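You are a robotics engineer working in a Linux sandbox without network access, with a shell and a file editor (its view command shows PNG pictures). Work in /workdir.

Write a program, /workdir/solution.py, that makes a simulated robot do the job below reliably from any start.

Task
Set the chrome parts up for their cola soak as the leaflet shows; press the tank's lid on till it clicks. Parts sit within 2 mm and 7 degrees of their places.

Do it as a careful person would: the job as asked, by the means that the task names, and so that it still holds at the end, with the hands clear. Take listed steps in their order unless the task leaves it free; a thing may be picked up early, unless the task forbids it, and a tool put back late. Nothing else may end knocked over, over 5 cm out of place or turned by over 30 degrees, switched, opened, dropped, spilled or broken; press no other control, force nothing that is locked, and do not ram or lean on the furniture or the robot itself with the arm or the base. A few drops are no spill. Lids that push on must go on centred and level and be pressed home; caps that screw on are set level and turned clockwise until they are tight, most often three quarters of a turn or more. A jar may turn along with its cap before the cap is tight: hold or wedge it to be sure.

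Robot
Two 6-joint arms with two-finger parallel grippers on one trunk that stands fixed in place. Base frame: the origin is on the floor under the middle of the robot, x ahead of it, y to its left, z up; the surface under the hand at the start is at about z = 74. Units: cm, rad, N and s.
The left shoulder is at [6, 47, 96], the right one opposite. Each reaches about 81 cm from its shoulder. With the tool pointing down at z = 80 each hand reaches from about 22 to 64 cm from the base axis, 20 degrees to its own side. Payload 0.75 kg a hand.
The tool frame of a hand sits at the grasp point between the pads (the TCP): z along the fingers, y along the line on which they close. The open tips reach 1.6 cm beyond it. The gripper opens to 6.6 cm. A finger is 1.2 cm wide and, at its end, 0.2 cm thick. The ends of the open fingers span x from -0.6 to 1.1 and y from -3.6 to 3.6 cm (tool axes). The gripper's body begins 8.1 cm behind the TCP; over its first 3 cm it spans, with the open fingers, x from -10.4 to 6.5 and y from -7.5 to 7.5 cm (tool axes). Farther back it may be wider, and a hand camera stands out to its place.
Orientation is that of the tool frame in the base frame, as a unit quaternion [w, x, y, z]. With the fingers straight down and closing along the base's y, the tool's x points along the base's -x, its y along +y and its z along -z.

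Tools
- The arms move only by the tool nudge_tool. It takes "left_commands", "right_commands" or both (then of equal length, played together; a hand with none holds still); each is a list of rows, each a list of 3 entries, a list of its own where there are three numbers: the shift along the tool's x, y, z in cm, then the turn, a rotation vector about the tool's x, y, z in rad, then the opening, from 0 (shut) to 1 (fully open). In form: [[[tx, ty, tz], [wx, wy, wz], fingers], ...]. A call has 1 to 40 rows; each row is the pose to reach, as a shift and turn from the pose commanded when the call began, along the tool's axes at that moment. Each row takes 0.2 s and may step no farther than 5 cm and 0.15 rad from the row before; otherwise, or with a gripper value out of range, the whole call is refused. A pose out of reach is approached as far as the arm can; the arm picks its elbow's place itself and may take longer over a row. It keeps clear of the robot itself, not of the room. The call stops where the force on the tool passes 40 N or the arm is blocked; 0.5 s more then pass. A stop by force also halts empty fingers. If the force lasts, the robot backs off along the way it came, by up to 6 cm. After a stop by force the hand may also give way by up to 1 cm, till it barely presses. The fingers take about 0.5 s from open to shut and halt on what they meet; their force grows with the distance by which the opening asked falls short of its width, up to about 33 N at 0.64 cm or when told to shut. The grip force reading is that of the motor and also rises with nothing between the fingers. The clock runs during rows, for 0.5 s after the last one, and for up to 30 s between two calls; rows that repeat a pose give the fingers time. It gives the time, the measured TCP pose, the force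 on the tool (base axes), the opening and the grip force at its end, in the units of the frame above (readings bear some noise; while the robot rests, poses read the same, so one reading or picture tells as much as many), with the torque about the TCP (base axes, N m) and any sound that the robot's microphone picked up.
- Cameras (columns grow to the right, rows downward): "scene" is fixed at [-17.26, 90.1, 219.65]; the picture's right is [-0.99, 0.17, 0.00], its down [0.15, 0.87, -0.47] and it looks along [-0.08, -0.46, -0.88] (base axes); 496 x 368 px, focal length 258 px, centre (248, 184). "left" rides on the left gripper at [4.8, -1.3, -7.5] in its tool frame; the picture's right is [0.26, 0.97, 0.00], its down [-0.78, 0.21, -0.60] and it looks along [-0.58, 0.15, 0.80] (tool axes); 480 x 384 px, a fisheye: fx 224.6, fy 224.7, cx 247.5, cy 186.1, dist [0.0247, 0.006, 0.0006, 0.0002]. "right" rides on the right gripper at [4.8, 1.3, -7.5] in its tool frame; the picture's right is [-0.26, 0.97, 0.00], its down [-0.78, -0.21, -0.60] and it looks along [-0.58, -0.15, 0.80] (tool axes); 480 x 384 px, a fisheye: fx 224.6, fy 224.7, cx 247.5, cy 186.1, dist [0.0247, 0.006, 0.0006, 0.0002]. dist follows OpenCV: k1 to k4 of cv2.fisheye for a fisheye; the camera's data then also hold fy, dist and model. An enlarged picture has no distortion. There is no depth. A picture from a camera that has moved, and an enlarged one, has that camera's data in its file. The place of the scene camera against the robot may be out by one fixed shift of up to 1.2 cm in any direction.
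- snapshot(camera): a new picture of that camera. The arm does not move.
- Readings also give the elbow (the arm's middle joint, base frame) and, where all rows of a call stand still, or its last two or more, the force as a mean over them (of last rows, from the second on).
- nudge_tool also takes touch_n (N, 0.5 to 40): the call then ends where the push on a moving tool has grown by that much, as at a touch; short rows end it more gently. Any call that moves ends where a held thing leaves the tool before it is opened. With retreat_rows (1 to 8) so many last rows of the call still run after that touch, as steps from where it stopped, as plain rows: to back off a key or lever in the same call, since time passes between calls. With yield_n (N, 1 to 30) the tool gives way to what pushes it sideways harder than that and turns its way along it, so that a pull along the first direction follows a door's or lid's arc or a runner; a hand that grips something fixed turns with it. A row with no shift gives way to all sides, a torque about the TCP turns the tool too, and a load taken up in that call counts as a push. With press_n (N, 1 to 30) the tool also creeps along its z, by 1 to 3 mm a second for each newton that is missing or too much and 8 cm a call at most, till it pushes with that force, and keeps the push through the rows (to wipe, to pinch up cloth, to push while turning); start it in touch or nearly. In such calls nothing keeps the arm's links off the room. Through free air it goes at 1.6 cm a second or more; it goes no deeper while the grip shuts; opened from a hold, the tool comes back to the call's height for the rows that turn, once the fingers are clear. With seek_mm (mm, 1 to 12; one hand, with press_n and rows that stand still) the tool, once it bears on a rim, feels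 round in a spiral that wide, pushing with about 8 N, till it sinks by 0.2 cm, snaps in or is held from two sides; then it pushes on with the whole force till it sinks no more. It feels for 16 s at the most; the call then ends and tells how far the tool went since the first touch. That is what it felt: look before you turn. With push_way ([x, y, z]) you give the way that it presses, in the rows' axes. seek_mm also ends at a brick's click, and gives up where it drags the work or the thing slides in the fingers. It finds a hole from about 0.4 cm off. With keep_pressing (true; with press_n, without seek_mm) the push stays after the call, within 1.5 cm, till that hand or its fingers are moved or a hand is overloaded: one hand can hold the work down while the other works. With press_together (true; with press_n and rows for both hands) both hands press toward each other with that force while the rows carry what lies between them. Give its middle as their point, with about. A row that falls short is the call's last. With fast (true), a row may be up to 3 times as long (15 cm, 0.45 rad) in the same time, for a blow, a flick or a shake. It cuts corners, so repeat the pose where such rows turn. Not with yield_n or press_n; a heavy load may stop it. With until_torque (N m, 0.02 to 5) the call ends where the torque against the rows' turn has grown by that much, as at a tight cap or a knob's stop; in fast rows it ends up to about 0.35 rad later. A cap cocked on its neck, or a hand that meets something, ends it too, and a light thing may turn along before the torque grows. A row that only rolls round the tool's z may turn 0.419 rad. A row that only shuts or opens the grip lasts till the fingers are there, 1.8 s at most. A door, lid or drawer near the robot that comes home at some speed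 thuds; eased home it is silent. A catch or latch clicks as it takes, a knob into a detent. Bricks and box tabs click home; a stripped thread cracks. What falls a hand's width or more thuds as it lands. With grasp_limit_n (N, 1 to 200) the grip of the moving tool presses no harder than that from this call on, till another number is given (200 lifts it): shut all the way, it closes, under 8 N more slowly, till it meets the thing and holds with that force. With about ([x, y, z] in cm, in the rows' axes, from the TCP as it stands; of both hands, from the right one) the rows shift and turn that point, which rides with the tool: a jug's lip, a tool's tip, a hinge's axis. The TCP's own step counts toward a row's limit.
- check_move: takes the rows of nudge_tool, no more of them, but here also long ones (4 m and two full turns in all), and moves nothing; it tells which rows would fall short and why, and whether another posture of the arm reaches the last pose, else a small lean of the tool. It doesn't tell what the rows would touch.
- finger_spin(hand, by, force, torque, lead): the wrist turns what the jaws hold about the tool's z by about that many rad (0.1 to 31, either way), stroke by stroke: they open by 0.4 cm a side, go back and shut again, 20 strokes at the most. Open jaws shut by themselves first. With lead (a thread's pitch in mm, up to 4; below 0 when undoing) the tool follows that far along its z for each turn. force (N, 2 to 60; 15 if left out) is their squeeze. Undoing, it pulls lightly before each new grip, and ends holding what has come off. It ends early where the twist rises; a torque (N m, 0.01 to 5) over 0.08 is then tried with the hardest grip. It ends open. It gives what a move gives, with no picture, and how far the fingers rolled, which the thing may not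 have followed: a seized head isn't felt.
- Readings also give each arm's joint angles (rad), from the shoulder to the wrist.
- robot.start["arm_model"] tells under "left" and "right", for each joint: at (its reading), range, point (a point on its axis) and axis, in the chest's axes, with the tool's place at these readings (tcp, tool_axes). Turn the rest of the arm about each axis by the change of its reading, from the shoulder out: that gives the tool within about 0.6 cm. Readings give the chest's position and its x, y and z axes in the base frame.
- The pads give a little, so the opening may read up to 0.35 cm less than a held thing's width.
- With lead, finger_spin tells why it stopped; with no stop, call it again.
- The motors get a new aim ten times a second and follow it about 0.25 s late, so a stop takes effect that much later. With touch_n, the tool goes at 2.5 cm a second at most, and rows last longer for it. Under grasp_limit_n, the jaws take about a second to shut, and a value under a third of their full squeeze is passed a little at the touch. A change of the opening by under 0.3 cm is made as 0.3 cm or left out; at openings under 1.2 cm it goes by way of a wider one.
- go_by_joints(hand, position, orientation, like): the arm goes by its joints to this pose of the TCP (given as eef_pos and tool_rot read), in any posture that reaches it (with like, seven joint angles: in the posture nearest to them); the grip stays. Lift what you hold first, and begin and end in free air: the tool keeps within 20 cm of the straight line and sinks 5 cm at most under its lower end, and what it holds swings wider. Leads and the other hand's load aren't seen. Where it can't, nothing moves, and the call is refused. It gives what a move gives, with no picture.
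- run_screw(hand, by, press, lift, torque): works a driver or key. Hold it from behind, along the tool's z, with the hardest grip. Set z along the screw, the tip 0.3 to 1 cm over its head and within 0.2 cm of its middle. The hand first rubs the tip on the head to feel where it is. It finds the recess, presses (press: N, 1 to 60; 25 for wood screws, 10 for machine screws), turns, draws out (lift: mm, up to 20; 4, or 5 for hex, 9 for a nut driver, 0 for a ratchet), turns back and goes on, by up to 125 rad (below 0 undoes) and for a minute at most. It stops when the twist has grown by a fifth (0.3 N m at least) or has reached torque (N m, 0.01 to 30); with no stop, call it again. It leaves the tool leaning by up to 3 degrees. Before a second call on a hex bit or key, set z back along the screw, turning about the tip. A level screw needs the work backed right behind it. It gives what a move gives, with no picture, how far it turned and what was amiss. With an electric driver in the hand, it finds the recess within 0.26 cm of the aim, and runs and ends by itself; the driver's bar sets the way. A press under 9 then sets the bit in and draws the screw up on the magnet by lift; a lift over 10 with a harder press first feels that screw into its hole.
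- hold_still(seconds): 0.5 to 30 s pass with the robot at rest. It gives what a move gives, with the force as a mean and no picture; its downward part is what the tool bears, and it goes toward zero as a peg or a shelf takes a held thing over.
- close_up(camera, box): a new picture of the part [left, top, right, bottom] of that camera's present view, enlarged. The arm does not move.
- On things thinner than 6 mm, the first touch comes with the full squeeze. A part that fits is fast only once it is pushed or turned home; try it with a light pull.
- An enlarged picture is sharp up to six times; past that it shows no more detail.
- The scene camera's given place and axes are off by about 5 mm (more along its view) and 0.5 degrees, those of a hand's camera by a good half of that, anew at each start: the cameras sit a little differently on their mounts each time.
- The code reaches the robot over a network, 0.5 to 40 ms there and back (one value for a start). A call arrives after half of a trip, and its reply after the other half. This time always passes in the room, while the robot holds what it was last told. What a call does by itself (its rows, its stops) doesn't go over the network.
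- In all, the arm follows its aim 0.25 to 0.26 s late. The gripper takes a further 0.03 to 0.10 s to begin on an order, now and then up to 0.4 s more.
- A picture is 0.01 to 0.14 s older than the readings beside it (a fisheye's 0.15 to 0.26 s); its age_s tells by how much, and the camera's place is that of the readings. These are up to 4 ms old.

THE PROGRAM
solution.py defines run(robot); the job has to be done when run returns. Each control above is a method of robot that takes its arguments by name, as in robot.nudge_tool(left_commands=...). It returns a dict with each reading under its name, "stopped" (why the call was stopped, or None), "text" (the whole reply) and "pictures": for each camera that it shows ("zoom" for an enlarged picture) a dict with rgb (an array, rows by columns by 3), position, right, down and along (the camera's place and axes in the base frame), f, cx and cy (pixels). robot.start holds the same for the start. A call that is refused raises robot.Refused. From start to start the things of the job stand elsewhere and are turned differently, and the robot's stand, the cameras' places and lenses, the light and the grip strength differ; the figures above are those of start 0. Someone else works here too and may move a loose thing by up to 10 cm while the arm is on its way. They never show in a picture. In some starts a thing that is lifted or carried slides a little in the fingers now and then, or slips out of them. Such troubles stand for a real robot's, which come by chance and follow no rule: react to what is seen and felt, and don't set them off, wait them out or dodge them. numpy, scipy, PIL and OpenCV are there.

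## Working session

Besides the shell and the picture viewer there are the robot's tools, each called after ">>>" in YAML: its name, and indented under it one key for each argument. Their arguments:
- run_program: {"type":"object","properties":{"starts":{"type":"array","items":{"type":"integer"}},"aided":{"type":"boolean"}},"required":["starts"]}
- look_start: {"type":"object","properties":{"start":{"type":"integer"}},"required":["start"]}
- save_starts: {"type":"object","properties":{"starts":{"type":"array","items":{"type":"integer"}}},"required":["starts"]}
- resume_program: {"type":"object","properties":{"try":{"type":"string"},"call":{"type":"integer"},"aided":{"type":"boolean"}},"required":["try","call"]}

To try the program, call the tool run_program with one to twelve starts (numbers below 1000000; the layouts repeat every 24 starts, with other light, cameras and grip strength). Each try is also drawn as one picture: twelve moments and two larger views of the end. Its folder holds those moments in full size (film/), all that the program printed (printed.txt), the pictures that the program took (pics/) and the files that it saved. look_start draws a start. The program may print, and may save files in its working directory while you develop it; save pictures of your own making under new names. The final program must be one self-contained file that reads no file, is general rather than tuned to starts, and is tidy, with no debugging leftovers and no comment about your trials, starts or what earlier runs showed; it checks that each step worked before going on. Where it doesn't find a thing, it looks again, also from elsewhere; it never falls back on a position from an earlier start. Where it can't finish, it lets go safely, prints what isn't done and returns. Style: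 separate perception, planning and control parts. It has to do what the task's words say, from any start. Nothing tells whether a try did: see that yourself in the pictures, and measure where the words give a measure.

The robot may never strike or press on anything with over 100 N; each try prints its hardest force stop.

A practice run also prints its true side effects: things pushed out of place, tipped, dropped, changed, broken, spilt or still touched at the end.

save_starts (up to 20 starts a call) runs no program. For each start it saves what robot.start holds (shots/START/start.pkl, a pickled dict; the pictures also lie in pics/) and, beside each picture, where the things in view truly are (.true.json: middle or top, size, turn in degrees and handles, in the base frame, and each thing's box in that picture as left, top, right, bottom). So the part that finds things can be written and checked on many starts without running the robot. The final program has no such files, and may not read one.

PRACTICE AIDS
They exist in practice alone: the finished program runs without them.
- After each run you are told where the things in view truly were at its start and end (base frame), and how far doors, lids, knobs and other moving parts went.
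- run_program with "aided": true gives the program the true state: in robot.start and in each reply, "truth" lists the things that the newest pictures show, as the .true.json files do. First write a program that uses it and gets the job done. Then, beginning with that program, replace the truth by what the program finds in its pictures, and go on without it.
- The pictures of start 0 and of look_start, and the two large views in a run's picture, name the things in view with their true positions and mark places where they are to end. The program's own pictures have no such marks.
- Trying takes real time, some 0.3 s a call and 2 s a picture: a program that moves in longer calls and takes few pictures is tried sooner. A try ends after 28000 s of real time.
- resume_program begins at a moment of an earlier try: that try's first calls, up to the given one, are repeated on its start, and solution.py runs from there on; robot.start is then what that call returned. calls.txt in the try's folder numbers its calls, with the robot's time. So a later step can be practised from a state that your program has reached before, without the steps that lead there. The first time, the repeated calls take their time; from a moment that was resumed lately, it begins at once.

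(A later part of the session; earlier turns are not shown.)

```bash
cd /workdir && cat src/40_find.py src/50_kin.py src/55_calibrate.py
```

```text
# ======================================================================================
# Perception: finding things
# ======================================================================================

def colour_masks(rgb):
    """For each colour of the job, which pixels have it."""
    r, g, b = np.moveaxis(np.asarray(rgb, np.float32) + 4, -1, 0)
    green = (g > 1.22 * r) & (g > 1.03 * b)
    return dict(green=green, yellow=(r > 1.9 * b) & (g > 1.5 * b) & (r > 0.9 * g), red=(r > 1.7 * g) & (r > 1.7 * b),
                blue=(b > 1.15 * r) & (b > 1.1 * g), wood=(r > 1.05 * b) & (r > 0.97 * g) & (r < 1.7 * g),
                grey=~green & (np.maximum(r, g) < 1.45 * b) & (b < 1.45 * r), glass=g > 0.97 * r)


def sight_mask(view):
    """1 where a picture shows the room, 0 where it shows the hand or lies outside the lens's circle."""
    height, width = view.rgb.shape[:2]
    uv = np.dstack(np.meshgrid(np.arange(1.5, width, 4), np.arange(1.5, height, 4)))
    seen = in_sight(view, apply(view.T, 30 * view.rays(uv.reshape(-1, 2)))).reshape(uv.shape[:2])
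    return cv2.resize(cv2.erode(seen.astype(np.float32), np.ones((3, 3))), (width, height))


def edge_directions(view, faint):
    """A picture's edges as the cosine and sine of twice their bearing in the world, and its sight mask.

    Edges within the board's green count for little, unless faint edges are looked for."""
    features = edge_features(view)
    gx, gy = (cv2.Sobel(features, cv2.CV_32F, *order, scale=0.25) for order in ((1, 0), (0, 1)))
    a, b = (gx * gx - gy * gy).sum(2), 2 * (gx * gy).sum(2)
    rise = np.sqrt(np.hypot(a, b))
    row, col = np.nonzero(rise > 0.03)
    uv, angle = np.stack([col, row], 1), 0.5 * np.arctan2(b, a)[row, col]
    normal = np.stack([np.cos(angle), np.sin(angle)], 1)
    around = [ndimage.map_coordinates(rise, (uv + side * normal).T[::-1], order=1) for side in (1, -1)]
    peak = rise[row, col] >= np.maximum(*around)
    uv, normal, row, col = uv[peak], normal[peak], row[peak], col[peak]
    strength = rise[row, col] ** 2 / (rise[row, col] ** 2 + (0.07 if faint else 0.16) ** 2)
    if not faint:
        green = colour_masks(cv2.blur(view.rgb, (2, 2)))['green'].astype(np.uint8)
        strength *= 1 - 0.75 * cv2.erode(green, np.ones((5, 5), np.uint8))[row, col]
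    plane = np.cross(view.rays(uv), view.rays(uv + normal[:, ::-1] * [1, -1])) @ view.T[:3, :3].T
    bearing = 2 * np.arctan2(plane[:, 0], -plane[:, 1])
    mask = sight_mask(view)
    field = np.zeros(rise.shape + (2,), np.float32)
    field[row, col] = np.stack([np.cos(bearing), np.sin(bearing)], 1) * (strength * (mask[row, col] > 0.9))[:, None]
    blur = np.clip(0.17 * view.f[0] / (view.T[2, 3] - BOARD_Z), 1.5, 6)
    field = (cv2.GaussianBlur(field, (0, 0), blur) - cv2.GaussianBlur(field, (0, 0), 3.5 * blur)) * 3.2 * blur
    return np.dstack([field / np.maximum(1, np.linalg.norm(field, axis=2, keepdims=True)), mask])


class Overhead:
    """The edges of several views, merged as seen from above at any height over the ground."""

    CELL = 0.25

    def __init__(self, views, low, high, ground, faint=False):
        self.views = [(view, edge_directions(view, faint)) for view in views]
        x, y = np.meshgrid(np.arange(low[0], high[0], self.CELL), np.arange(low[1], high[1], self.CELL), indexing='ij')
        self.spots = np.dstack([x, y, ground(x, y)])
        self.layers = {}

    def layer(self, level):
        if level not in self.layers:
            points = (self.spots + [0, 0, level * 0.5]).astype(np.float32)
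            total = np.zeros(points.shape, np.float32)
            for view, field in self.views:
                rays = points - view.T[:3, 3].astype(np.float32)
                steep = np.clip(-unit(rays)[..., 2] * 2.5 - 1.3, 0, 1)
                if steep.any():
                    uv = view.pixels(rays @ view.T[:3, :3].astype(np.float32)).astype(np.float32)
                    values = cv2.remap(field, uv, None, cv2.INTER_LINEAR)
                    values[..., :2] *= values[..., 2:]
                    total += values * steep[..., None]
            self.layers[level] = total[..., :2] / (total[..., 2:] + 0.25)
        return self.layers[level]

    def matches(self, shape, rest, period, taken, count):
        """The best places of a shape that rests in a given way, as (score, pose); taken tells where not to look."""
        index = shape.visible(apply(inv(rest), [0.01, 0.02, 40]))
        points, tangents = apply(rest, shape.points[index]), shape.tangents[index] @ rest[:3, :3].T
        weights = shape.lengths[index] * np.hypot(tangents[:, 0], tangents[:, 1])
        levels = np.round(points[:, 2] / 0.5).astype(int)
        radius = np.hypot(points[:, 0], points[:, 1]).max()
        half = int(radius / self.CELL) + 2
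        yaws = np.linspace(0, period, int(period * radius / 0.4) + 1, endpoint=False)
        scores = np.zeros((len(yaws),) + self.spots.shape[:2], np.float32)
        for score, yaw in zip(scores, yaws):
            cells = np.round(points @ rot_z(yaw).T / self.CELL).astype(int) + half
            bearing = 2 * (np.arctan2(tangents[:, 1], tangents[:, 0]) + yaw)
            for level in set(levels):
                for channel, part in enumerate((np.cos(bearing), np.sin(bearing))):
                    kernel = np.zeros((2 * half + 1,) * 2, np.float32)
                    np.add.at(kernel, (cells[:, 0], cells[:, 1]), part * weights * (levels == level) / weights.sum())
                    score += cv2.filter2D(self.layer(level)[..., channel], -1, kernel, borderType=cv2.BORDER_CONSTANT)
        best = np.where(taken(self.spots), 0, scores.max(0))
        peaks = np.argwhere((best == ndimage.maximum_filter(best, 9)) & (best > 0.05))
        peaks = sorted(map(tuple, peaks), key=lambda cell: -best[cell])[:count]
        return [(best[cell], pose(self.spots[cell], rot_z(yaws[scores[:, cell[0], cell[1]].argmax()])) @ rest)
                for cell in peaks]


class Board:
    """The green board's near and side edges, found in the views, and the height of the ground."""

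    def __init__(self, views, origin):
        self.origin = origin
        x, y = np.meshgrid(origin[0] + np.arange(21, 69, GRID_PITCH), origin[1] + np.arange(-59, 60, GRID_PITCH),
                           indexing='ij')
        points = np.dstack([x, y, np.full(x.shape, BOARD_Z)]).reshape(-1, 3)
        votes = np.zeros(len(points))
        for view in views:
            seen = in_sight(view, points) & (unit(view.T[:3, 3] - points)[:, 2] > 0.5)
            green = colour_masks(sample(cv2.blur(view.rgb, (5, 5)), view.project(points[seen])[:, None])[:, 0])['green']
            votes[seen] += np.where(green, 1, -0.6)
        votes = np.sign(votes).reshape(x.shape)
        near = np.cumsum(votes[::-1, abs(y[0]) < 25].sum(1))[::-1].argmax()
        run = np.r_[0, np.cumsum(votes[near:].sum(0))]
        right, left = np.unravel_index(np.triu(run - run[:, None]).argmax(), (len(run),) * 2)
        self.near, self.right, self.left = x[near, 0] - 1, y[0, right] - 1, y[0, left - 1] + 1

    def beyond(self, x, y):
        """How far a spot lies outside the board; below zero on it."""
        return np.maximum(self.near - x, np.maximum(y - self.left, self.right - y))

    def ground(self, x, y, ramp=1e-3):
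        return BOARD_Z + (TABLE_Z - BOARD_Z) * np.clip(self.beyond(x, y) / ramp, 0, 1)

    def rested(self, shape, T):
        """T lowered and tilted till the shape rests on the ground, over the board's edge as the case may be."""
        points = apply(T, np.vstack([shape.corners, shape.points]))
        arms = points[:, :2] - apply(T, shape.middle)[:2]
        lifts = self.ground(points[:, 0], points[:, 1]) - points[:, 2]
        low = points[:, 2] < points[:, 2].min() + 0.7
        arms, lifts = arms[low], lifts[low]
        if np.ptp(self.ground(points[low, 0], points[low, 1])) > 0.3:
            plane = linprog([1, 0, 0], -np.c_[np.ones(len(arms)), arms], -lifts,
                            bounds=[(None, None), (-0.35, 0.35), (-0.35, 0.35)]).x
            foot = np.r_[apply(T, shape.middle)[:2], points[:, 2].min()]
            return pose(foot + [0, 0, plane[0]], rot_exp([plane[2], -plane[1], 0])) @ shifted(T, -foot)
        return shifted(T, [0, 0, lifts.max()])


# ======================================================================================
# Planning: the arm's kinematics and calibration
# ======================================================================================

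JOINTS = [0, 1, 3, 4, 5, 6]  # the model's third joint is fixed


class Kinematics:
    """Forward and inverse kinematics of one arm in the base frame."""

    def __init__(self, model, chest):
        points = np.array(model['point'], float)
        upper = points[3] - points[1]
        self.shoulder = points[1] + chest
        self.upper = np.linalg.norm(upper)
        self.fore = np.linalg.norm(points[5] - points[3])
        self.hand = np.linalg.norm(model['tcp'] - points[5])
        self.bend = np.arccos(upper[2] / self.upper) - model['at'][1]
        self.sign = np.sign(model['axis'][0][2])
        self.limits = np.array(model['range'], float)[JOINTS]

    def chain(self, q):
        """The tool's pose, and each joint's axis and a point on it."""
        turn = rot_z(self.sign * q[0])
        elbow = self.shoulder + turn @ rot_y(q[1] + self.bend)[:, 2] * self.upper
        fore = turn @ rot_y(q[1] + q[2])
        wrist = elbow + fore[:, 2] * self.fore
        rolled = fore @ rot_z(self.sign * q[3])
        R = rolled @ rot_y(q[4]) @ rot_z(self.sign * q[5])
        axes = np.array([self.sign * UP, turn[:, 1], turn[:, 1], self.sign * fore[:, 2], rolled[:, 1],
                         self.sign * R[:, 2]])
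        return (pose(wrist + R[:, 2] * self.hand, R), axes,
                np.array([self.shoulder, self.shoulder, elbow, wrist, wrist, wrist]))

    def forward(self, q):
        return self.chain(q)[0]

    def jacobian(self, q, point=None):
        T, axes, points = self.chain(q)
        return np.hstack([np.cross(axes, (T[:3, 3] if point is None else point) - points), axes]).T

    def inverse(self, T):
        """Joint angles (elbow up, wrist bent down) for a pose; out of reach they give the stretched arm."""
        d = T[:3, 3] - self.hand * T[:3, 2] - self.shoulder
        span, azimuth = np.linalg.norm(d), np.arctan2(d[1], d[0])
        elbow = np.arccos(np.clip((span ** 2 - self.upper ** 2 - self.fore ** 2) / (2 * self.upper * self.fore), -1, 1))
        lean = np.arccos(d[2] / span) - np.arctan2(self.fore * np.sin(elbow), self.upper + self.fore * np.cos(elbow))
        M = (rot_z(azimuth) @ rot_y(lean + elbow)).T @ T[:3, :3]
        return np.array([self.sign * azimuth, lean - self.bend, elbow + self.bend,
                         self.sign * np.arctan2(M[1, 2], M[0, 2]), np.arccos(np.clip(M[2, 2], -1, 1)),
                         self.sign * np.arctan2(M[2, 1], -M[2, 0])])


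def strain(q):
    """How near a posture is to the ends of the arm's reach and to its singular poses; inf beyond them."""
    if not (0.55 < q[2] < 2.9 and 0.3 < q[4] < 2.1 and abs(q[3]) < 2.2 and abs(q[5]) < 2.93 and q[1] < 1.2):
        return np.inf
    return ((max(0, 0.95 - q[2]) / 0.35) ** 2 + (max(0, 0.8 - q[4]) / 0.5) ** 2 + (q[3] / 1.5) ** 2
            + (max(0, abs(q[5]) - 2.6) / 0.35) ** 2 + (max(0, q[4] - 1.85) / 0.25) ** 2)


def camera_mount(side):
    """The hand camera's nominal pose in the tool frame."""
    s = 1 if side == 'left' else -1
    axes = np.array([[0.26 * s, 0.97, 0], [-0.78, 0.21 * s, -0.60], [-0.58, 0.15 * s, 0.80]]).T
    return pose((4.8, -1.3 * s, -7.5), Rotation.from_matrix(axes).as_matrix())


class Calibration:
    """Kalman filter that turns an arm's joint readings into true poses in the world frame.

    State: lasting joint offsets, passing joint offsets, the shoulder's shift, the camera mount's error."""

    PASSING = np.array([0.4, 0.3, 0.4, 0.6, 0.5, 0.7]) * DEG

    def __init__(self, kinematics, side):
        self.kin = kinematics
        self.nominal_mount = camera_mount(side)
        self.x = np.zeros(21)
        self.P = np.diag(np.r_[np.array([1.5, 1.5, 2, 3, 3, 3.5]) * DEG, self.PASSING, 5.0, 5.0, 0.3,
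                               [0.25] * 3, [0.3 * DEG] * 3] ** 2)
        self.last_q = None

    @property
    def offsets(self):
        return self.x[:6] + self.x[6:12]

    @property
    def mount(self):
        return moved(self.nominal_mount, self.x[15:])

    def tool(self, q):
        return shifted(self.kin.forward(q + self.offsets), self.x[12:15])

    def camera(self, q):
        return self.tool(q) @ self.mount

    def joints(self, T):
        """The readings at which the tool truly stands at T."""
        return self.kin.inverse(shifted(T, -self.x[12:15])) - self.offsets

    def advance(self, q):
        """Lets the passing offsets fade with the way that the joints have gone."""
        if self.last_q is not None:
            keep = np.exp(-np.linalg.norm((q - self.last_q) * [2, 1, 1, 1, 1, 0.5]) / 1.5)
            fade = np.ones(21)
            fade[6:12] = keep
            self.x *= fade
            self.P *= np.outer(fade, fade)
            self.P[6:12, 6:12] += np.diag(self.PASSING ** 2) * (1 - keep ** 2 + 0.002)
        self.last_q = q

    def _sensitivity(self, q):
        J = self.kin.jacobian(q + self.offsets, self.camera(q)[:3, 3] - self.x[12:15])
        return np.hstack([J, J, np.eye(6)[:, :3], np.kron(np.eye(2), self.tool(q)[:3, :3])])

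    def camera_spread(self, q):
        """Covariance of camera(q)."""
        H = self._sensitivity(q)
        return H @ self.P @ H.T

    def _correct(self, H, error, noise):
        gain = self.P @ H.T @ np.linalg.inv(H @ self.P @ H.T + noise)
        self.x = self.x + gain @ error
        self.P = self.P - gain @ H @ self.P
        self.P = (self.P + self.P.T) / 2

    def see_camera(self, q, T, noise):
        """Takes in a measured pose of the camera."""
        x0, P0 = self.x, self.P
        for _ in range(3):
            H = self._sensitivity(q)
            error = difference(T, self.camera(q)) + H @ (self.x - x0)
            self.x, self.P = x0, P0
            self._correct(H, error, noise)

    def see_mount(self, mount, noise):
        """Takes in a measured pose of the camera in the tool frame."""
        self._correct(np.eye(21)[15:], difference(mount, self.mount), noise)


GRID_NOISE = np.diag([0.02] * 3 + [0.0005] * 3) ** 2


class Shot:
    """A hand camera's picture with the joint readings and the opening at which it was taken."""

    def __init__(self, picture, q, gap):
        self.picture, self.q, self.gap = picture, q, gap

    def view(self, cal, camera=None):
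        view = View(self.picture, cal.camera(self.q) if camera is None else camera)
        view.blockers = [(shape, T, 0.08) for shape, T in hand_parts(view.T @ inv(cal.mount), self.gap)[:2]]
        return view


def anchor(cal, shot, origin):
    """Corrects the calibration by the grid in a picture; tells whether the grid was found."""
    cal.advance(shot.q)
    spread = cal.camera_spread(shot.q)
    view = shot.view(cal)
    for rough in (False, True)[int(np.trace(spread[:3, :3]) > 0.5 ** 2):]:
        found = fit_grid(view, origin, rough)
        if found:
            noise = np.linalg.inv(found[1]) + GRID_NOISE
            miss = difference(found[0], view.T)
            if miss @ np.linalg.solve(spread + noise + 16 * GRID_NOISE, miss) < 60:
                cal.see_camera(shot.q, found[0], noise)
                return True
    return False


def calibrate_arm(kinematics, side, shots):
    """An arm's calibration against the grid, up to a shift by whole heavy lines, and each shot's camera pose."""
    nominal = inv(camera_mount(side))
    tips = fit_shape(OPEN_TIPS, nominal, [View(shot.picture, np.eye(4)) for shot in shots[:6]],
                     spread_of(np.eye(3), 0.25, 0.3, -nominal[:3, 3]))
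    for first in range(len(shots)):
        cal = Calibration(kinematics, side)
        cal.see_mount(inv(tips.T), np.diag([0.05] * 3 + [0.3 * DEG] * 3) ** 2)
        cameras = {}
        for shot in (shots[first:] + shots[:first]) * 2:
            if shot not in cameras and anchor(cal, shot, (0, 0)):
                cameras[shot] = cal.camera(shot.q)
        if len(cameras) >= 0.6 * len(shots):
            return cal, cameras
    raise Trouble(f'the {side} camera does not make out the grid on the board')


def calibrate(arms, shots):
    """Calibrates both arms in one world frame; returns a crossing of heavy grid lines and the views."""
    results = [calibrate_arm(arm.kin, arm.side, shots[arm]) for arm in arms]
    period = 5 * GRID_PITCH
    phase = np.mean([np.exp(-2j * np.pi * cal.x[12:14] / period) for cal, _ in results], 0)
    origin = np.angle(phase) * period / (2 * np.pi)
    views = []
    for arm, (cal, cameras) in zip(arms, results):
        shift = np.r_[wrap(cal.x[12:14] + origin, period) - cal.x[12:14], 0]
        cal.x[12:15] += shift
        arm.cal = cal
        views += [shot.view(cal, shifted(camera, shift)) for shot, camera in cameras.items()]
    return origin, views
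```

```bash
cd /workdir && cat src/70_arm.py dev_survey.py sv.py d1.py draw.py layouts.py f3.py tune.py
```

```text
# ======================================================================================
# Control: one arm
# ======================================================================================

class Friction:
    """Learns how far each joint rests from its command: a sag, and a play to either side of it."""

    SCATTER = np.array([1.5, 1.3, 1.8, 2.0, 2.0, 2.3]) * 1e-3
    SAG_SPREAD = np.array([1, 6, 5, 2, 3, 1]) * 1e-3

    def __init__(self):
        self.x = np.array([[0, -18, -7, 0, -1, 0], [3.3, 13.5, 6, 3, 4.5, 4]]).T * 1e-3
        self.P = np.array([np.diag([s, p * 1e-3]) ** 2 for s, p in zip(self.SAG_SPREAD, [1, 4, 3, 1, 2, 1.5])])

    def lead(self, way):
        return self.x[:, 0] + way * self.x[:, 1]

    def forget(self, travel):
        self.P[:, 0, 0] += self.SAG_SPREAD ** 2 * min(travel, 1) * 0.5 + 1e-7
        self.P[:, 1, 1] += (0.15 * self.x[:, 1]) ** 2 * min(travel, 1)

    def learn(self, way, lead):
        for j in np.nonzero(way)[0]:
            h = np.array([1, way[j]])
            gain = self.P[j] @ h / (h @ self.P[j] @ h + self.SCATTER[j] ** 2)
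            self.x[j] += gain * np.clip(lead[j] - h @ self.x[j], -0.015, 0.015)
            self.P[j] -= np.outer(gain, h @ self.P[j])


class Arm:
    """Moves one arm. The joints stick, so each is led past its goal."""

    def __init__(self, robot, side):
        self.robot, self.side = robot, side
        self.kin = Kinematics(robot.start['arm_model'][side], np.round(robot.start['chest position'], 1))
        self.cal = Calibration(self.kin, side)
        self.friction = Friction()
        self.gap = FULL_OPENING
        self.q = None
        self.read(robot.start)
        self.aim = self.kin.forward(self.q + self.friction.lead(0))

    def read(self, reply):
        """Takes the readings from a reply; the finer reading of the position sharpens the joint angles."""
        q = np.array(reply[self.side + '_joint angles'], float)[JOINTS]
        J = self.kin.jacobian(q)[:3]
        miss = reply[self.side + '_eef_pos'] - self.kin.forward(q)[:3, 3]
        if self.q is not None:
            self.friction.forget(np.linalg.norm((q - self.q)[1:5]))
        self.q = q + J.T @ np.linalg.solve(J @ J.T + 300 * np.eye(3), miss)
        self.opening = reply[self.side + '_opening']
        self.force = np.array(reply[self.side + '_force'], float)
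        self.reply = reply
        self.cal.advance(self.q)

    @property
    def tool(self):
        return self.cal.tool(self.q)

    def send(self, aims, gaps=None, **options):
        """Plays commanded poses (base frame) as rows, filling in rows where a step is too long."""
        gaps = [self.gap] * len(aims) if gaps is None else gaps
        rows, last = [], self.aim
        for aim, gap in zip(aims, gaps):
            step = difference(aim, last)
            count = int(max(np.linalg.norm(step[:3]) / 4.8, np.linalg.norm(step[3:]) / 0.145)) + 1
            rows += [(moved(last, step * k / count), gap) for k in range(1, count + 1)]
            last = aim
        for first in range(0, len(rows), 40):
            part = rows[first:first + 40]
            local = [(inv(self.aim) @ aim, gap) for aim, gap in part]
            commands = [[T[:3, 3].tolist(), rot_log(T[:3, :3]).tolist(), float(np.clip(gap / FULL_OPENING, 0, 1))]
                        for T, gap in local]
            reply = self.robot.nudge_tool(**{self.side + '_commands': commands}, **options)
            self.read(reply)
            self.aim, self.gap = part[-1]
            if reply['stopped'] or 'out of reach' in reply['text']:
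                self.aim = self.kin.forward(self.q + self.friction.lead(0))
                return reply['stopped'] or 'out of reach'
        return None

    def step(self, goal, way, learn=True):
        """A short, exact move to joint readings; way tells for each joint the direction in which it goes."""
        command = goal + self.friction.lead(way)
        aim = self.kin.forward(command)
        try:
            reply = self.robot.go_by_joints(
                hand=self.side, position=aim[:3, 3].tolist(), like=np.insert(command, 2, 0).tolist(),
                orientation=np.roll(Rotation.from_matrix(aim[:3, :3]).as_quat(), 1).tolist())
        except self.robot.Refused:
            return self.send([aim] * 2)
        self.read(reply)
        self.aim = aim
        if learn and not reply['stopped']:
            self.friction.learn(way, command - self.q)
        return reply['stopped']

    def follow(self, path, rest=1):
        """Follows joint readings row by row; returns why the arm stopped short, or None."""
        aims, last, way = [], self.q, np.zeros(6)
        for q in path:
            moving = abs(q - last) > 4e-4
            way = np.where(moving, np.sign(q - last), way)
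            last = np.where(moving, q, last)
            aims.append(self.kin.forward(q + self.friction.lead(way)))
        return self.send(aims + aims[-1:] * rest)

    def close_in(self, T, weights, learn=True):
        """One exact step toward T by those joints whose move gains more than it scatters."""
        J = weights[:, None] * self.kin.jacobian(self.q)
        miss = weights * difference(T, self.tool)
        scatter = ((J * Friction.SCATTER) ** 2).sum(0)
        options = []
        for used in list(itertools.product((0, 1), repeat=6))[1:]:
            change = np.linalg.solve((J * used).T @ (J * used) + 0.3 * np.eye(6), (J * used).T @ miss)
            options.append((((miss - J @ change) ** 2).sum() + scatter @ used, change))
        change = min(options, key=lambda option: option[0])[1]
        return self.step(self.q + change, np.sign(np.round(change, 6)), learn)

    def settle(self, T, tolerance, tries=6, weights=np.array([1, 1, 0.4, 2, 2, 3])):
        """Creeps up on a pose in free air; returns the weighted distance that is left."""
        for attempt in range(tries + 1):
            left = np.linalg.norm(weights * difference(T, self.tool))
            if left < tolerance or attempt == tries:
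                return left
            self.close_in(T, weights)

    def line(self, T, pace=2.0):
        """Moves the tool straight to T, by about pace cm a row."""
        start = self.tool
        step = difference(T, start)
        count = int(max(np.linalg.norm(step[:3]), 30 * np.linalg.norm(step[3:])) / pace) + 1
        return self.follow([self.cal.joints(moved(start, step * k / count)) for k in range(1, count + 1)])

    def swing(self, T, pace=4.0):
        """Goes to T by the joints, keeping the tool's height even."""
        start, goal = self.q, self.cal.joints(T)
        z0 = self.tool[2, 3]
        count = int(max(np.linalg.norm(T[:3, 3] - self.tool[:3, 3]), 30 * abs(goal - start).max()) / pace * 1.3) + 2
        path = []
        for s in (1 - np.cos(np.pi * np.arange(1, count + 1) / count)) / 2:
            via = self.cal.tool(start + (goal - start) * s)
            via[2, 3] = max(via[2, 3], z0 + (T[2, 3] - z0) * s)
            path.append(self.cal.joints(via))
        return self.follow(path)

    def grip(self, gap, **options):
        return self.send([self.aim] * 3, [gap] * 3, **options)
import pickle
def aimed(arm, eye, target):
    ahead=unit(np.asarray(target,float)-eye); x=unit(np.cross(ahead,[0.01,0,1.])); R=np.stack([x,np.cross(ahead,x),ahead],1)
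    return [pose(eye,R@rot_z(roll)@rot_x(-up))@inv(arm.cal.mount) for roll in np.arange(0,360,15)*DEG for up in np.array([10,20,30])*DEG]
def run(robot):
    A=[Arm(robot,s) for s in('left','right')]; D=rot_y(np.pi); log=[]
    for a,g in zip(A,(1,-1)): a.swing(pose((27,36*g,102),rot_z(-g*.5)@D))
    for a,g in zip(A,(1,-1)):
        for x,y in ((42,36),(57,34),(57,19),(54,4),(44,15),(34,4),(34,22)):
            eye=np.array([x,y*g,98.]); C=[]
            for T in aimed(a,eye,(x,y*g,75)):
                q=a.cal.joints(T); pts=np.vstack([apply(P,sh.corners) for sh,P in hand_parts(T,6.6)])
                if pts[:,2].min()>86.5 and pts[:,0].max()<69: C.append((strain(q)+.15*abs(q-a.q).sum()+.5*np.arccos(-T[2,2])*0+ .8*np.arccos(-(T@a.cal.mount)[2,2]),T))
            c,T=min(C,key=lambda c:c[0]); st=a.swing(T)
            if st or c>3: print(x,y,g,c,st)
            a.read(robot.hold_still(seconds=.5)); r=robot.snapshot(camera=a.side)
            log.append(dict(side=a.side,q=a.q,pic=r['pictures'][a.side]))
        a.swing(pose((27,36*g,102),rot_z(-g*.5)@D))
    pickle.dump(dict(log=log,start={k:v for k,v in robot.start.items() if k!='pictures'}),open('survey.pkl','wb'))
from draw import *
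import pickle,glob,time,os,re
from layouts import things
class A: pass
def load(path):
    D=pickle.load(open(path,'rb')); arms=[]; shots={}
    for side in('left','right'):
        a=A(); a.side=side; a.kin=Kinematics(D['start']['arm_model'][side],np.round(D['start']['chest position'],1)); arms.append(a)
        shots[a]=[Shot(e['pic'],e['q'],6.6) for e in D['log'] if e['side']==side]
    origin,views=calibrate(arms,shots)
    s=int(re.search(r'start(\d+)',path)[1]); tr=[t for t in things(s%24) if 'size' in t]
    yc=[t for t in tr if t['name'].endswith('tank')][0]['centre'][1]
    off=wrap(origin-[39.8,yc],10)   # world = base + off
    return arms,origin,views,tr,off
if __name__=='__main__':
    ims=[]
    for f in sorted(glob.glob('runs/*/survey.pkl'))[-2:]:
        t=time.time(); arms,origin,views,tr,off=load(f); print(f,len(views),off,time.time()-t,[(np.degrees(a.cal.x[:6]),a.cal.x[12:18]) for a in arms])
        ims+=[cv2.resize(v.rgb,None,fx=.7,fy=.7,interpolation=cv2.INTER_AREA) for v in views[::1][:10]]
    sheet(ims,5)
from sv import *
import sys
def truthT(t,off): return pose((t['centre'][0]+off[0],t['centre'][1]+off[1],t['foot_top_z'][0]),rot_z(t['yaw']*DEG))
for f in sorted(glob.glob('runs/*/survey.pkl'))[-2:]:
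    arms,origin,views,tr,off=load(f); t0=time.time(); B=Board(views,origin); print(f,B.near,B.right,B.left)
    O=Overhead(views,(22,B.right-4),(70,B.left+7),lambda x,y:B.ground(x,y,3)); OF=Overhead(views,(38,-20),(70,22),B.ground,True); print('t',time.time()-t0)
    I=np.eye(3)
    for n,sh,R,per,o in(('tank',TANK,I,np.pi,OF),('rack',RACK,I,2*np.pi,O),('lid',LID,I,np.pi,O),('stand',STAND,I,0,O),('funnel',FUNNEL,I,0,O),('funnel',FUNNEL,rot_y(63*DEG),2*np.pi,O),('rim',RIM,I,0,O),('grille',GRILLE,I,np.pi,O),('grille',GRILLE,rot_x(np.pi/2),np.pi,O),('bumper',BUMPER,I,np.pi,O),('bumper',BUMPER,rot_x(np.pi/2),2*np.pi,O)):
        t0=time.time(); rest=resting(sh,R) if n!='tank' else np.eye(4); M=o.matches(sh,rest,per,lambda s:False,4)
        near=lambda T:min((np.linalg.norm(apply(T,sh.middle)[:2]-off-t['centre'][:2]),t['name'].split()[-1]) for t in tr)
        print(n,round(R[2,2]),f'{time.time()-t0:.1f}s',' | '.join(f'{s:.2f} {near(T)[1]} {near(T)[0]:.1f}' for s,T in M))
    ims=[]
    for l in(2,4,6):
        L=O.layer(l); hsv=np.dstack([(np.arctan2(L[...,1],L[...,0])/np.pi*90%180),np.full(L.shape[:2],200),np.clip(np.linalg.norm(L,axis=2)*400,0,255)]).astype(np.uint8); ims.append(cv2.resize(cv2.cvtColor(hsv,cv2.COLOR_HSV2RGB)[::-1,::-1],None,fx=2,fy=2))
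sheet(ims,2)
from lib import *
from plot import sheet
np.set_printoptions(precision=2,suppress=True,linewidth=200)
def overlay(view,items,zoom=1.0,crop=None,gamma=.7,size=None,blockers=()):
    "items: (shape,T,colour); crop: (world point, half cm)"
    h,w=view.rgb.shape[:2]; x0=y0=0; W,H=int(w*zoom),int(h*zoom)
    if crop is not None:
        c=view.project(np.array(crop[0],float)); half=crop[1]*view.f[0]/np.linalg.norm(view.T[:3,3]-crop[0]); x0,y0=c-half; W=H=size or 320; zoom=W/(2*half)
    M=np.array([[zoom,0,-x0*zoom],[0,zoom,-y0*zoom]]); im=cv2.warpAffine(view.rgb,M,(W,H),flags=cv2.INTER_CUBIC); im=np.ascontiguousarray((255*(im/255.)**gamma).astype(np.uint8))
    for sh,T,col in items:
        i=sh.visible(apply(np.linalg.inv(T),view.T[:3,3])); i=i[in_sight(view,apply(T,sh.points[i]),blockers)]
        for p,t,l in zip(sh.points[i],sh.tangents[i],sh.lengths[i]):
            a,b=((view.project(apply(T,[p-t*l*.2,p+t*l*.2]))-[x0,y0])*zoom*16).astype(int); cv2.line(im,tuple(map(int,a)),tuple(map(int,b)),col,1,cv2.LINE_AA,4)
    return im
def label(im,t): cv2.putText(im,t,(2,12),0,.42,(0,0,0),3); cv2.putText(im,t,(2,12),0,.42,(255,255,0),1); return im
import json,pickle,glob,numpy as np,cv2
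def things(s):
    out={}
    for f in glob.glob(f'/workdir/shots/{s}/pics/*.true.json'):
        for x in json.load(open(f))['things']: out[(x['name'],tuple(x['centre']))]=x
    return list(out.values())
if __name__=='__main__':
    W=np.full((4*300,6*320,3),255,np.uint8)
    for s in range(24):
        t=things(s); st=pickle.load(open(f'shots/{s}/start.pkl','rb'))
        ox,oy=(s%6)*320+160,(s//6)*300+330
        def px(x,y): return (int(ox-y*3.2),int(oy-x*3.2))
        txt=[]
        for x in t:
            n=x['name'].split()[-1]
            if 'size' not in x or 'yaw' not in x: continue
            c,sn=np.cos(np.radians(x['yaw'])),np.sin(np.radians(x['yaw'])); a,b=x['size'][0]/2,x['size'][1]/2
            P=[px(x['centre'][0]+c*u-sn*v,x['centre'][1]+sn*u+c*v) for u,v in((a,b),(-a,b),(-a,-b),(a,-b))]
            col={'rack':(0,200,230),'lid':(255,0,0),'funnel':(0,0,255),'tank':(100,150,100),'board':(0,160,0),'rim':(0,0,0),'grille':(200,0,200),'bumper':(0,100,200),'stand':(100,160,200)}.get(n,(180,180,180))
            cv2.polylines(W,[np.array(P)],True,col,2 if x.get('tilt',0)>20 else 1)
            if n in('rack','grille','bumper'): cv2.line(W,px(*x['centre'][:2]),px(x['centre'][0]+sn*3,x['centre'][1]-c*3),col,1)
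            if x.get('tilt',0)>0 and n!='leaflet': txt.append(f"{n} t{x['tilt']} z{x['centre'][2]}")
            if n=='tank': txt.append(f"tank {x['centre']} {x['yaw']}")
        for sh in (47,-47): cv2.ellipse(W,px(6,sh),(int(58*3.2),)*2,0,270 if sh>0 else 200,340 if sh>0 else 270,(200,200,200),1)
        cv2.putText(W,str(s),(ox-150,oy-300),0,0.7,(0,0,0),2)
        print(s,txt,st['left_eef_pos'],st['right_eef_pos'],st['pictures']['scene']['position'],st['pictures']['scene']['f'],st['pictures']['left']['f'],st['chest position'])
    cv2.imwrite('v/a.png',W)
from tune import *
import meas,sys
from meas import log,objT
def views(ids):
    out=[]
    for i in ids:
        e=log[i]; v=View(e['zoom'],e['T']); v.blockers=[(s,T,.25) for s,T in hand_parts(e['tool'],6.6)[:2]]; out.append(v)
    return out
def rack(pt,hx,hy,hr,H,hw,ht,gy,gx,gw,gxo,gwo,by,bx,bw,bxo,bwo,sz,px,pr,pz,pc,dx0,dx1,dy,dl,dw):
    return Shape([block(hx,hy,hr,0,pt),block(hw,ht,min(ht,.5),pt,H),block(gxo,gwo,0,pt,sz,(0,gy)),block(bxo,bwo,0,pt,sz,(0,-by))]+[turned((pr,pt),(pr,pz-.15),(pc,pz),at=(x,0)) for x in(-px,px)],
      [(outline(gx,gw,0,sz,(0,gy)),UP),(outline(bx,bw,0,sz,(0,-by)),UP)]+[(outline(dw,dl,0,pt,(x,y)),UP) for x in(-dx1,-dx0,dx0,dx1) for y in(-dy,dy)])
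def rim(r,h,ri,zi,rh,zh): return Shape([turned((r,0),(r,h))],[(circle(ri,h+zi),UP),(circle(rh,h+zh),UP)])
def grille(a,b,h): return Shape([block(a,b,0,0,h)])
def bumper(a,b,h,zs,tw,ox,ol,ow,oz,c): return Shape([mirrored([(a,b,0),(a,b,zs),(a,tw,h)],0,1)]+[mirrored([(ol,ow-c,1),(ol-c,ow,1),(ol,ow-c,oz-c),(ol-c,ow,oz-c),(ol-c,ow-c,oz)],0,1)+[x,0,0] for x in(-ox,ox)])
def lid(a,b,r,h,wa,wb,n,H,hr): return Shape([block(a,b,r,0,h),turned((n,h),(n,H))],[(outline(wa,wb,0,h),UP),(circle(hr,H),UP)],spacing=.4)
def funnel(R,H,zb,rc,zc,zc0,rs,rt,ri,R2): return Shape([turned((rc,zc),(R2,zb),(R,H)),turned((rc,zc0),(rc,zc)),turned((rt,0),(rs,zc0))],[(circle(ri,H),UP)])
def tank(a,b,r,h,w,ri): return Shape([],[(outline(a,b,r,h),None),(outline(a-w,b-w,ri,h),None)],spacing=.4,contrast=.06)
J=dict(rack=(rack,dict(pt=.33,hx=7.5,hy=5.5,hr=.8,H=4.6,hw=1.2,ht=.5,gy=3.6,gx=3.9,gw=.7,gxo=4.2,gwo=1.,by=3.6,bx=5.7,bw=.8,bxo=6.,bwo=1.1,sz=1.,px=4.7,pr=.3,pz=1.8,pc=.2,dx0=2.4,dx1=6.6,dy=1.7,dl=.7,dw=.2),range(3,9)),
rim=(rim,dict(r=1.8,h=1.8,ri=1.6,zi=0,rh=.34,zh=0),range(9,16)),grille=(grille,dict(a=3.8,b=.6,h=3.),range(16,22)),
bumper=(bumper,dict(a=5.6,b=.7,h=1.9,zs=1.2,tw=.38,ox=2.8,ol=.42,ow=.7,oz=2.7,c=.2),range(28,33)),lid=(lid,dict(a=8.55,b=6.55,r=.5,h=1.15,wa=7.4,wb=5.4,n=1.5,H=2.8,hr=.75),range(39,45)),
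funnel=(funnel,dict(R=2.7,H=5.1,zb=3.85,rc=.95,zc=2.,zc0=1.7,rs=.55,rt=.5,ri=2.55,R2=2.7),range(33,39)),tank=(tank,dict(a=8.2,b=6.2,r=1.,h=6.2,w=.3,ri=.7),[22,23,24,25,26,45,46,47,48]))
for n in sys.argv[1:]:
    make,par,ids=J[n]; ids=[i for i in ids if 'zoom' in log[i]]; G=objT(n)
    sp=spread_of(np.eye(3),[.1,.1,.01],[.05,.05,1.5])
    if n=='bumper': B=Board.__new__(Board); B.near,B.left,B.right=37.8,37,-35; G=B.rested(make(**par),G); print(G); sp=spread_of(np.eye(3),[.15,.15,.03],[1.5,1,1.5])
    cases=[dict(views=views(ids),guess=G,spread=sp)]
    print(n); par=tune(make,par,cases,3,.03) if n!='bumper' else tune(make,tune(make,par,cases,2,.07),cases,3,.04); T=cases[0]['T']; print(difference(T,G)*np.r_[1,1,1,57,57,57]); sh=make(**par)
    half=np.ptp(sh.corners,axis=0).max()*.62
    sheet([overlay(v,[(sh,T,(255,0,0))],crop=(apply(T,sh.middle),half),size=500) for v in cases[0]['views'][:6]],3,f'v/{n}.png')
from draw import *
def total(shape,cases,blur):
    s=w=0
    for c in cases:
        e=Edges(shape,c['T'],c['views'],np.eye(6)*np.r_[[.03]*3,[1e-4]*3],c.get('blockers',())); s+=e.score(np.zeros(6),blur); w+=e.weights.sum()
    return s/w
def tune(make,par,cases,sweeps=3,step=.04,fixed=(),after=None):
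    par=dict(par)
    for it in range(sweeps):
        sh=make(**par)
        for c in cases: c['fit']=fit_shape(sh,c['guess'],c['views'],c['spread'],c.get('blockers',())); c['T']=c['fit'].T
        if after: after(cases)
        blur=.06*.6**it
        for k in par:
            if k in fixed: continue
            ds=np.array([-3,-2,-1,0,1,2,3])*step*.7**it; sc=[]
            for d in ds:
                try: sc.append(total(make(**{**par,k:par[k]+d}),cases,blur))
                except Exception as e: sc.append(0)
            sc=np.array(sc)-1e-4*abs(ds)/step; i=int(np.argmax(sc)); d=ds[i]
            if 0<i<6: d+=(ds[1]-ds[0])*.5*(sc[i-1]-sc[i+1])/(sc[i-1]-2*sc[i]+sc[i+1])
            par[k]=round(float(par[k]+d),3)
        print(it,par,'q',np.round(np.percentile([c['fit'].quality for c in cases],[0,50,100]),2),flush=True)
    return par
```

View /workdir/start0/pics/000_scene.png

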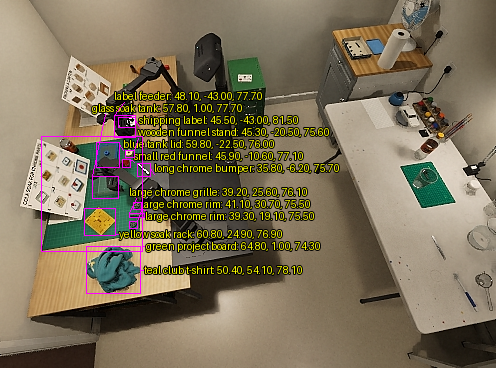

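```bash
cd /workdir && ls runs runs/*/ | head -120; cat meas.py plot.py | head -70; cat shots/0/pics/000_scene.true.json | head -c 4000
```

```text
runs:
002_start0
003_start0
004_start0
005_start0
007_start0
008_start0
008_start9
009_start0
010_start4
011_start4
012_start4
013_start4
014_start4
014_start7
015_start5
015_start9

runs/002_start0/:
calls.txt
film
film.png
pics
printed.txt
solution.py

runs/003_start0/:
calls.txt
film
film.png
pics
printed.txt
solution.py

runs/004_start0/:
calls.txt
film
film.png
pics
printed.txt
solution.py

runs/005_start0/:
calls.txt
film
film.png
pics
printed.txt
solution.py

runs/007_start0/:
calls.txt
film
film.png
log.pkl
pics
printed.txt
solution.py

runs/008_start0/:
calls.txt
film
film.png
log.pkl
pics
printed.txt
solution.py
start.pkl

runs/008_start9/:
calls.txt
film
film.png
log.pkl
pics
printed.txt
solution.py
start.pkl

runs/009_start0/:
calls.txt
film
film.png
log.pkl
pics
printed.txt
solution.py
start.pkl

runs/010_start4/:
calls.txt
film
film.png
log.pkl
pics
printed.txt
solution.py

runs/011_start4/:
calls.txt
ctl.pkl
film
film.png
pics
printed.txt
solution.py

runs/012_start4/:
calls.txt
ctl.pkl
film
film.png
pics
printed.txt
solution.py

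runs/013_start4/:
calls.txt
ctl.pkl
film
from lib import *
import pickle
np.set_printoptions(precision=2,suppress=True,linewidth=200)
D=pickle.load(open('runs/010_start4/log.pkl','rb')); log=D['log']
def TT(n): return [t for t in D['truth'] if t['name'].endswith(n)][-1]
def zv(e): return View(e['zoom'],e['T'])
def sheet(ims,cols,out='v/a.png'):
    h=max(i.shape[0] for i in ims); w=max(i.shape[1] for i in ims); W=np.zeros((h*((len(ims)+cols-1)//cols),w*min(cols,len(ims)),3),np.uint8)
    for k,i in enumerate(ims): W[k//cols*h:k//cols*h+i.shape[0],k%cols*w:k%cols*w+i.shape[1]]=i
    cv2.imwrite(out,W[...,::-1])
def upright(e):
    v=zv(e); c=v.on_plane([240,240],76); a,b=v.project([c,c+[0,0,1]]); d=b-a; k=int(np.round(np.arctan2(d[0],-d[1])/(np.pi/2)))%4
    return np.ascontiguousarray(np.rot90(v.rgb,k))
if __name__=='__main__':
    ims=[]
    for i,e in enumerate(log):
        if 'zoom' not in e: continue
        im=cv2.resize(upright(e),(240,240),interpolation=cv2.INTER_AREA); cv2.putText(im,f"{i} {e['tag']} {'' if e['grid'] else 'NOGRID'}",(2,12),0,.42,(255,255,0),1); ims.append(im)
    sheet(ims,8)
    d=np.array([difference(e['T'],e['pre']) for e in log if 'zoom' in e and e['grid']]); print(d.std(0)*np.r_[[10]*3,[57]*3])
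def objT(n):
    t=TT(n); return pose((t['centre'][0],t['centre'][1],t['foot_top_z'][0]),rot_z(t['yaw']*DEG))
def rect(v,T,ax,val,ra,rb,S,gamma=.75,tick=1):
    "plane: coordinate ax fixed at val; other two as horizontal, vertical"
    o=[k for k in range(3) if k!=ax]; a,b=np.meshgrid(np.arange(ra[0],ra[1],1/S),np.arange(rb[1],rb[0],-1/S)); P=np.zeros(a.shape+(3,)); P[...,o[0]]=a; P[...,o[1]]=b; P[...,ax]=val
    uv=v.project(apply(T,P)).astype(np.float32); im=cv2.remap(v.rgb,uv[...,0],uv[...,1],cv2.INTER_CUBIC); im=(255*(im/255.)**gamma).astype(np.uint8)
    for k in np.arange(-20,20,tick):
        x=int(round((k-ra[0])*S)); y=int(round((rb[1]-k)*S))
        if 0<=x<im.shape[1]: im[::5,x]=(255,0,0); cv2.putText(im,f'{k:g}',(x+1,im.shape[0]-3),0,.35,(255,255,255),1)
        if 0<=y<im.shape[0]: im[y,::5]=(255,0,0); cv2.putText(im,f'{k:g}',(0,y-1),0,.35,(255,255,255),1)
    return im
import numpy as np,cv2
def scat(x,y,c=None,title='',W=260,H=240,line=False):
    im=np.full((H,W,3),255,np.uint8); x=np.asarray(x,float);y=np.asarray(y,float); x0,x1,y0,y1=x.min(),x.max()+1e-9,y.min(),y.max()+1e-9
    f=lambda a,b:(int(30+(a-x0)/(x1-x0)*(W-40)),int(H-20-(b-y0)/(y1-y0)*(H-40)))
    cv2.line(im,f(0,y0),f(0,y1),(200,)*3); cv2.line(im,f(x0,0),f(x1,0),(200,)*3)
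    for i,(a,b) in enumerate(zip(x,y)):
        cv2.circle(im,f(a,b),2,(0,0,0) if c is None or c[i]==0 else (255,0,0) if c[i]>0 else (0,0,255),-1)
        if line and i: cv2.line(im,f(x[i-1],y[i-1]),f(a,b),(0,150,0))
    for t,p in((f'{x0:.3g}',(25,H-5)),(f'{x1:.3g}',(W-40,H-5)),(f'{y0:.3g}',(0,H-22)),(f'{y1:.3g}',(0,22)),(title,(70,10))): cv2.putText(im,t,p,0,.35,(0,0,0))
    return im
def sheet(ims,cols,out='v/a.png'):
    h=max(i.shape[0] for i in ims); w=max(i.shape[1] for i in ims); W=np.zeros((h*((len(ims)+cols-1)//cols),w*min(cols,len(ims)),3),np.uint8)
    for k,i in enumerate(ims): W[k//cols*h:k//cols*h+i.shape[0],k%cols*w:k%cols*w+i.shape[1]]=i
    cv2.imwrite(out,W[...,::-1])
{"time_s": 0.0, "things": [{"name": "yellow soak rack", "centre": [60.8, 24.9, 76.9], "size": [15.0, 11.0, 4.6], "yaw": 136.0, "tilt": 0, "foot_top_z": [74.6, 79.2], "box": [84, 208, 115, 235]}, {"name": "large chrome rim", "centre": [41.1, 30.7, 75.5], "size": [3.6, 3.4, 1.8], "yaw": -96.0, "tilt": 0, "foot_top_z": [74.6, 76.4], "box": [129, 221, 137, 228]}, {"name": "large chrome rim", "centre": [39.3, 19.1, 75.5], "size": [3.6, 3.4, 1.8], "yaw": -61.0, "tilt": 0, "foot_top_z": [74.6, 76.4], "box": [133, 202, 141, 209]}, {"name": "large chrome grille", "centre": [39.2, 25.6, 76.1], "size": [7.6, 1.2, 3.0], "yaw": 170.0, "tilt": 0, "foot_top_z": [74.6, 77.6], "box": [129, 213, 144, 217]}, {"name": "long chrome bumper", "centre": [35.8, -6.2, 75.7], "size": [11.2, 1.4, 2.7], "yaw": -53.0, "tilt": 6, "foot_top_z": [74.0, 77.5], "box": [137, 163, 150, 176]}, {"name": "small red funnel", "centre": [45.9, -10.6, 77.1], "size": [5.4, 5.4, 5.1], "yaw": 8.0, "tilt": 0, "foot_top_z": [74.6, 79.7], "box": [122, 159, 130, 167]}, {"name": "blue tank lid", "centre": [59.8, -22.5, 76.0], "size": [17.1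, 13.1, 2.8], "yaw": -90.0, "tilt": 0, "foot_top_z": [74.6, 77.4], "box": [96, 142, 119, 167]}, {"name": "glass soak tank", "centre": [57.8, 1.0, 77.7], "size": [16.4, 12.4, 6.2], "yaw": -90.0, "tilt": 0, "foot_top_z": [74.6, 80.8], "box": [92, 176, 118, 198]}, {"name": "wooden funnel stand", "centre": [45.3, -20.5, 75.6], "size": [4.8, 4.6, 2.0], "yaw": -90.0, "tilt": 0, "foot_top_z": [74.6, 76.6], "box": [125, 150, 134, 157]}, {"name": "green project board", "centre": [64.8, 1.0, 74.3], "size": [72.0, 54.0, 0.6], "yaw": -90.0, "tilt": 0, "foot_top_z": [74.0, 74.6], "box": [41, 136, 142, 251]}, {"name": "shipping label", "centre": [45.5, -43.0, 81.5], "size": [7.6, 11.4, 0.0], "yaw": -90.0, "tilt": 0, "foot_top_z": [81.4, 81.6], "box": [118, 117, 135, 127]}, {"name": "label feeder", "centre": [48.1, -43.0, 77.7], "size": [12.0, 11.8, 7.5], "yaw": -90.0, "tilt": 0, "foot_top_z": [74.0, 81.5], "box": [114, 115, 135, 137]}, {"name": "teal club t-shirt", "centre": [50.4, 54.1, 78.1], "corners": [[36.5, 58.3, 75.2], [49.0, 42.8, 76.9], [64.5, 54.0, 74.2], [50.9, 66.1, 74.7]], "top_z": 88.1, "own_corners": [[36.9, 58.5, 74.2], [50.5, 55.9, 74.1], [41.9, 46.5, 74.3], [43.5, 62.0, 74.1]], "lies_open": 0.13, "neck": [64.4, 53.2, 74.9], "box": [86, 246, 140, 293]}]}
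```

```bash
cd /workdir && rm -f v/a.png && python3 meas.py; ls runs/002_start0/pics runs/003_start0/pics runs/004_start0/pics runs/005_start0/pics
```

```text
[2.14 1.12 0.91 0.25 0.29 0.16]
runs/002_start0/pics:
000_left.json
000_left.png
000_right.json
000_right.png
000_scene.json
000_scene.png
001_zoom.json
001_zoom.png
002_zoom.json
002_zoom.png
003_zoom.json
003_zoom.png
004_zoom.json
004_zoom.png
005_left.json
005_left.png

runs/003_start0/pics:
000_left.json
000_left.png
000_right.json
000_right.png
000_scene.json
000_scene.png
003_left.json
003_left.png
004_zoom.json
004_zoom.png
005_zoom.json
005_zoom.png
006_zoom.json
006_zoom.png
007_zoom.json
007_zoom.png
008_scene.json
008_scene.png

runs/004_start0/pics:
000_left.json
000_left.png
000_right.json
000_right.png
000_scene.json
000_scene.png
003_left.json
003_left.png
004_zoom.json
004_zoom.png
005_zoom.json
005_zoom.png
006_zoom.json
006_zoom.png
007_zoom.json
007_zoom.png
008_zoom.json
008_zoom.png
009_zoom.json
009_zoom.png
013_left.json
013_left.png
014_zoom.json
014_zoom.png
017_left.json
017_left.png
018_zoom.json
018_zoom.png
019_zoom.json
019_zoom.png
020_zoom.json
020_zoom.png
025_right.json
025_right.png
026_zoom.json
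026_zoom.png
027_zoom.json
027_zoom.png
028_zoom.json
028_zoom.png
031_right.json
031_right.png
032_zoom.json
032_zoom.png

runs/005_start0/pics:
000_left.json
000_left.png
000_right.json
000_right.png
000_scene.json
000_scene.png
005_left.json
005_left.png
006_zoom.json
006_zoom.png
009_left.json
009_left.png
010_zoom.json
010_zoom.png
013_left.json
013_left.png
014_zoom.json
014_zoom.png
016_scene.json
016_scene.png
```

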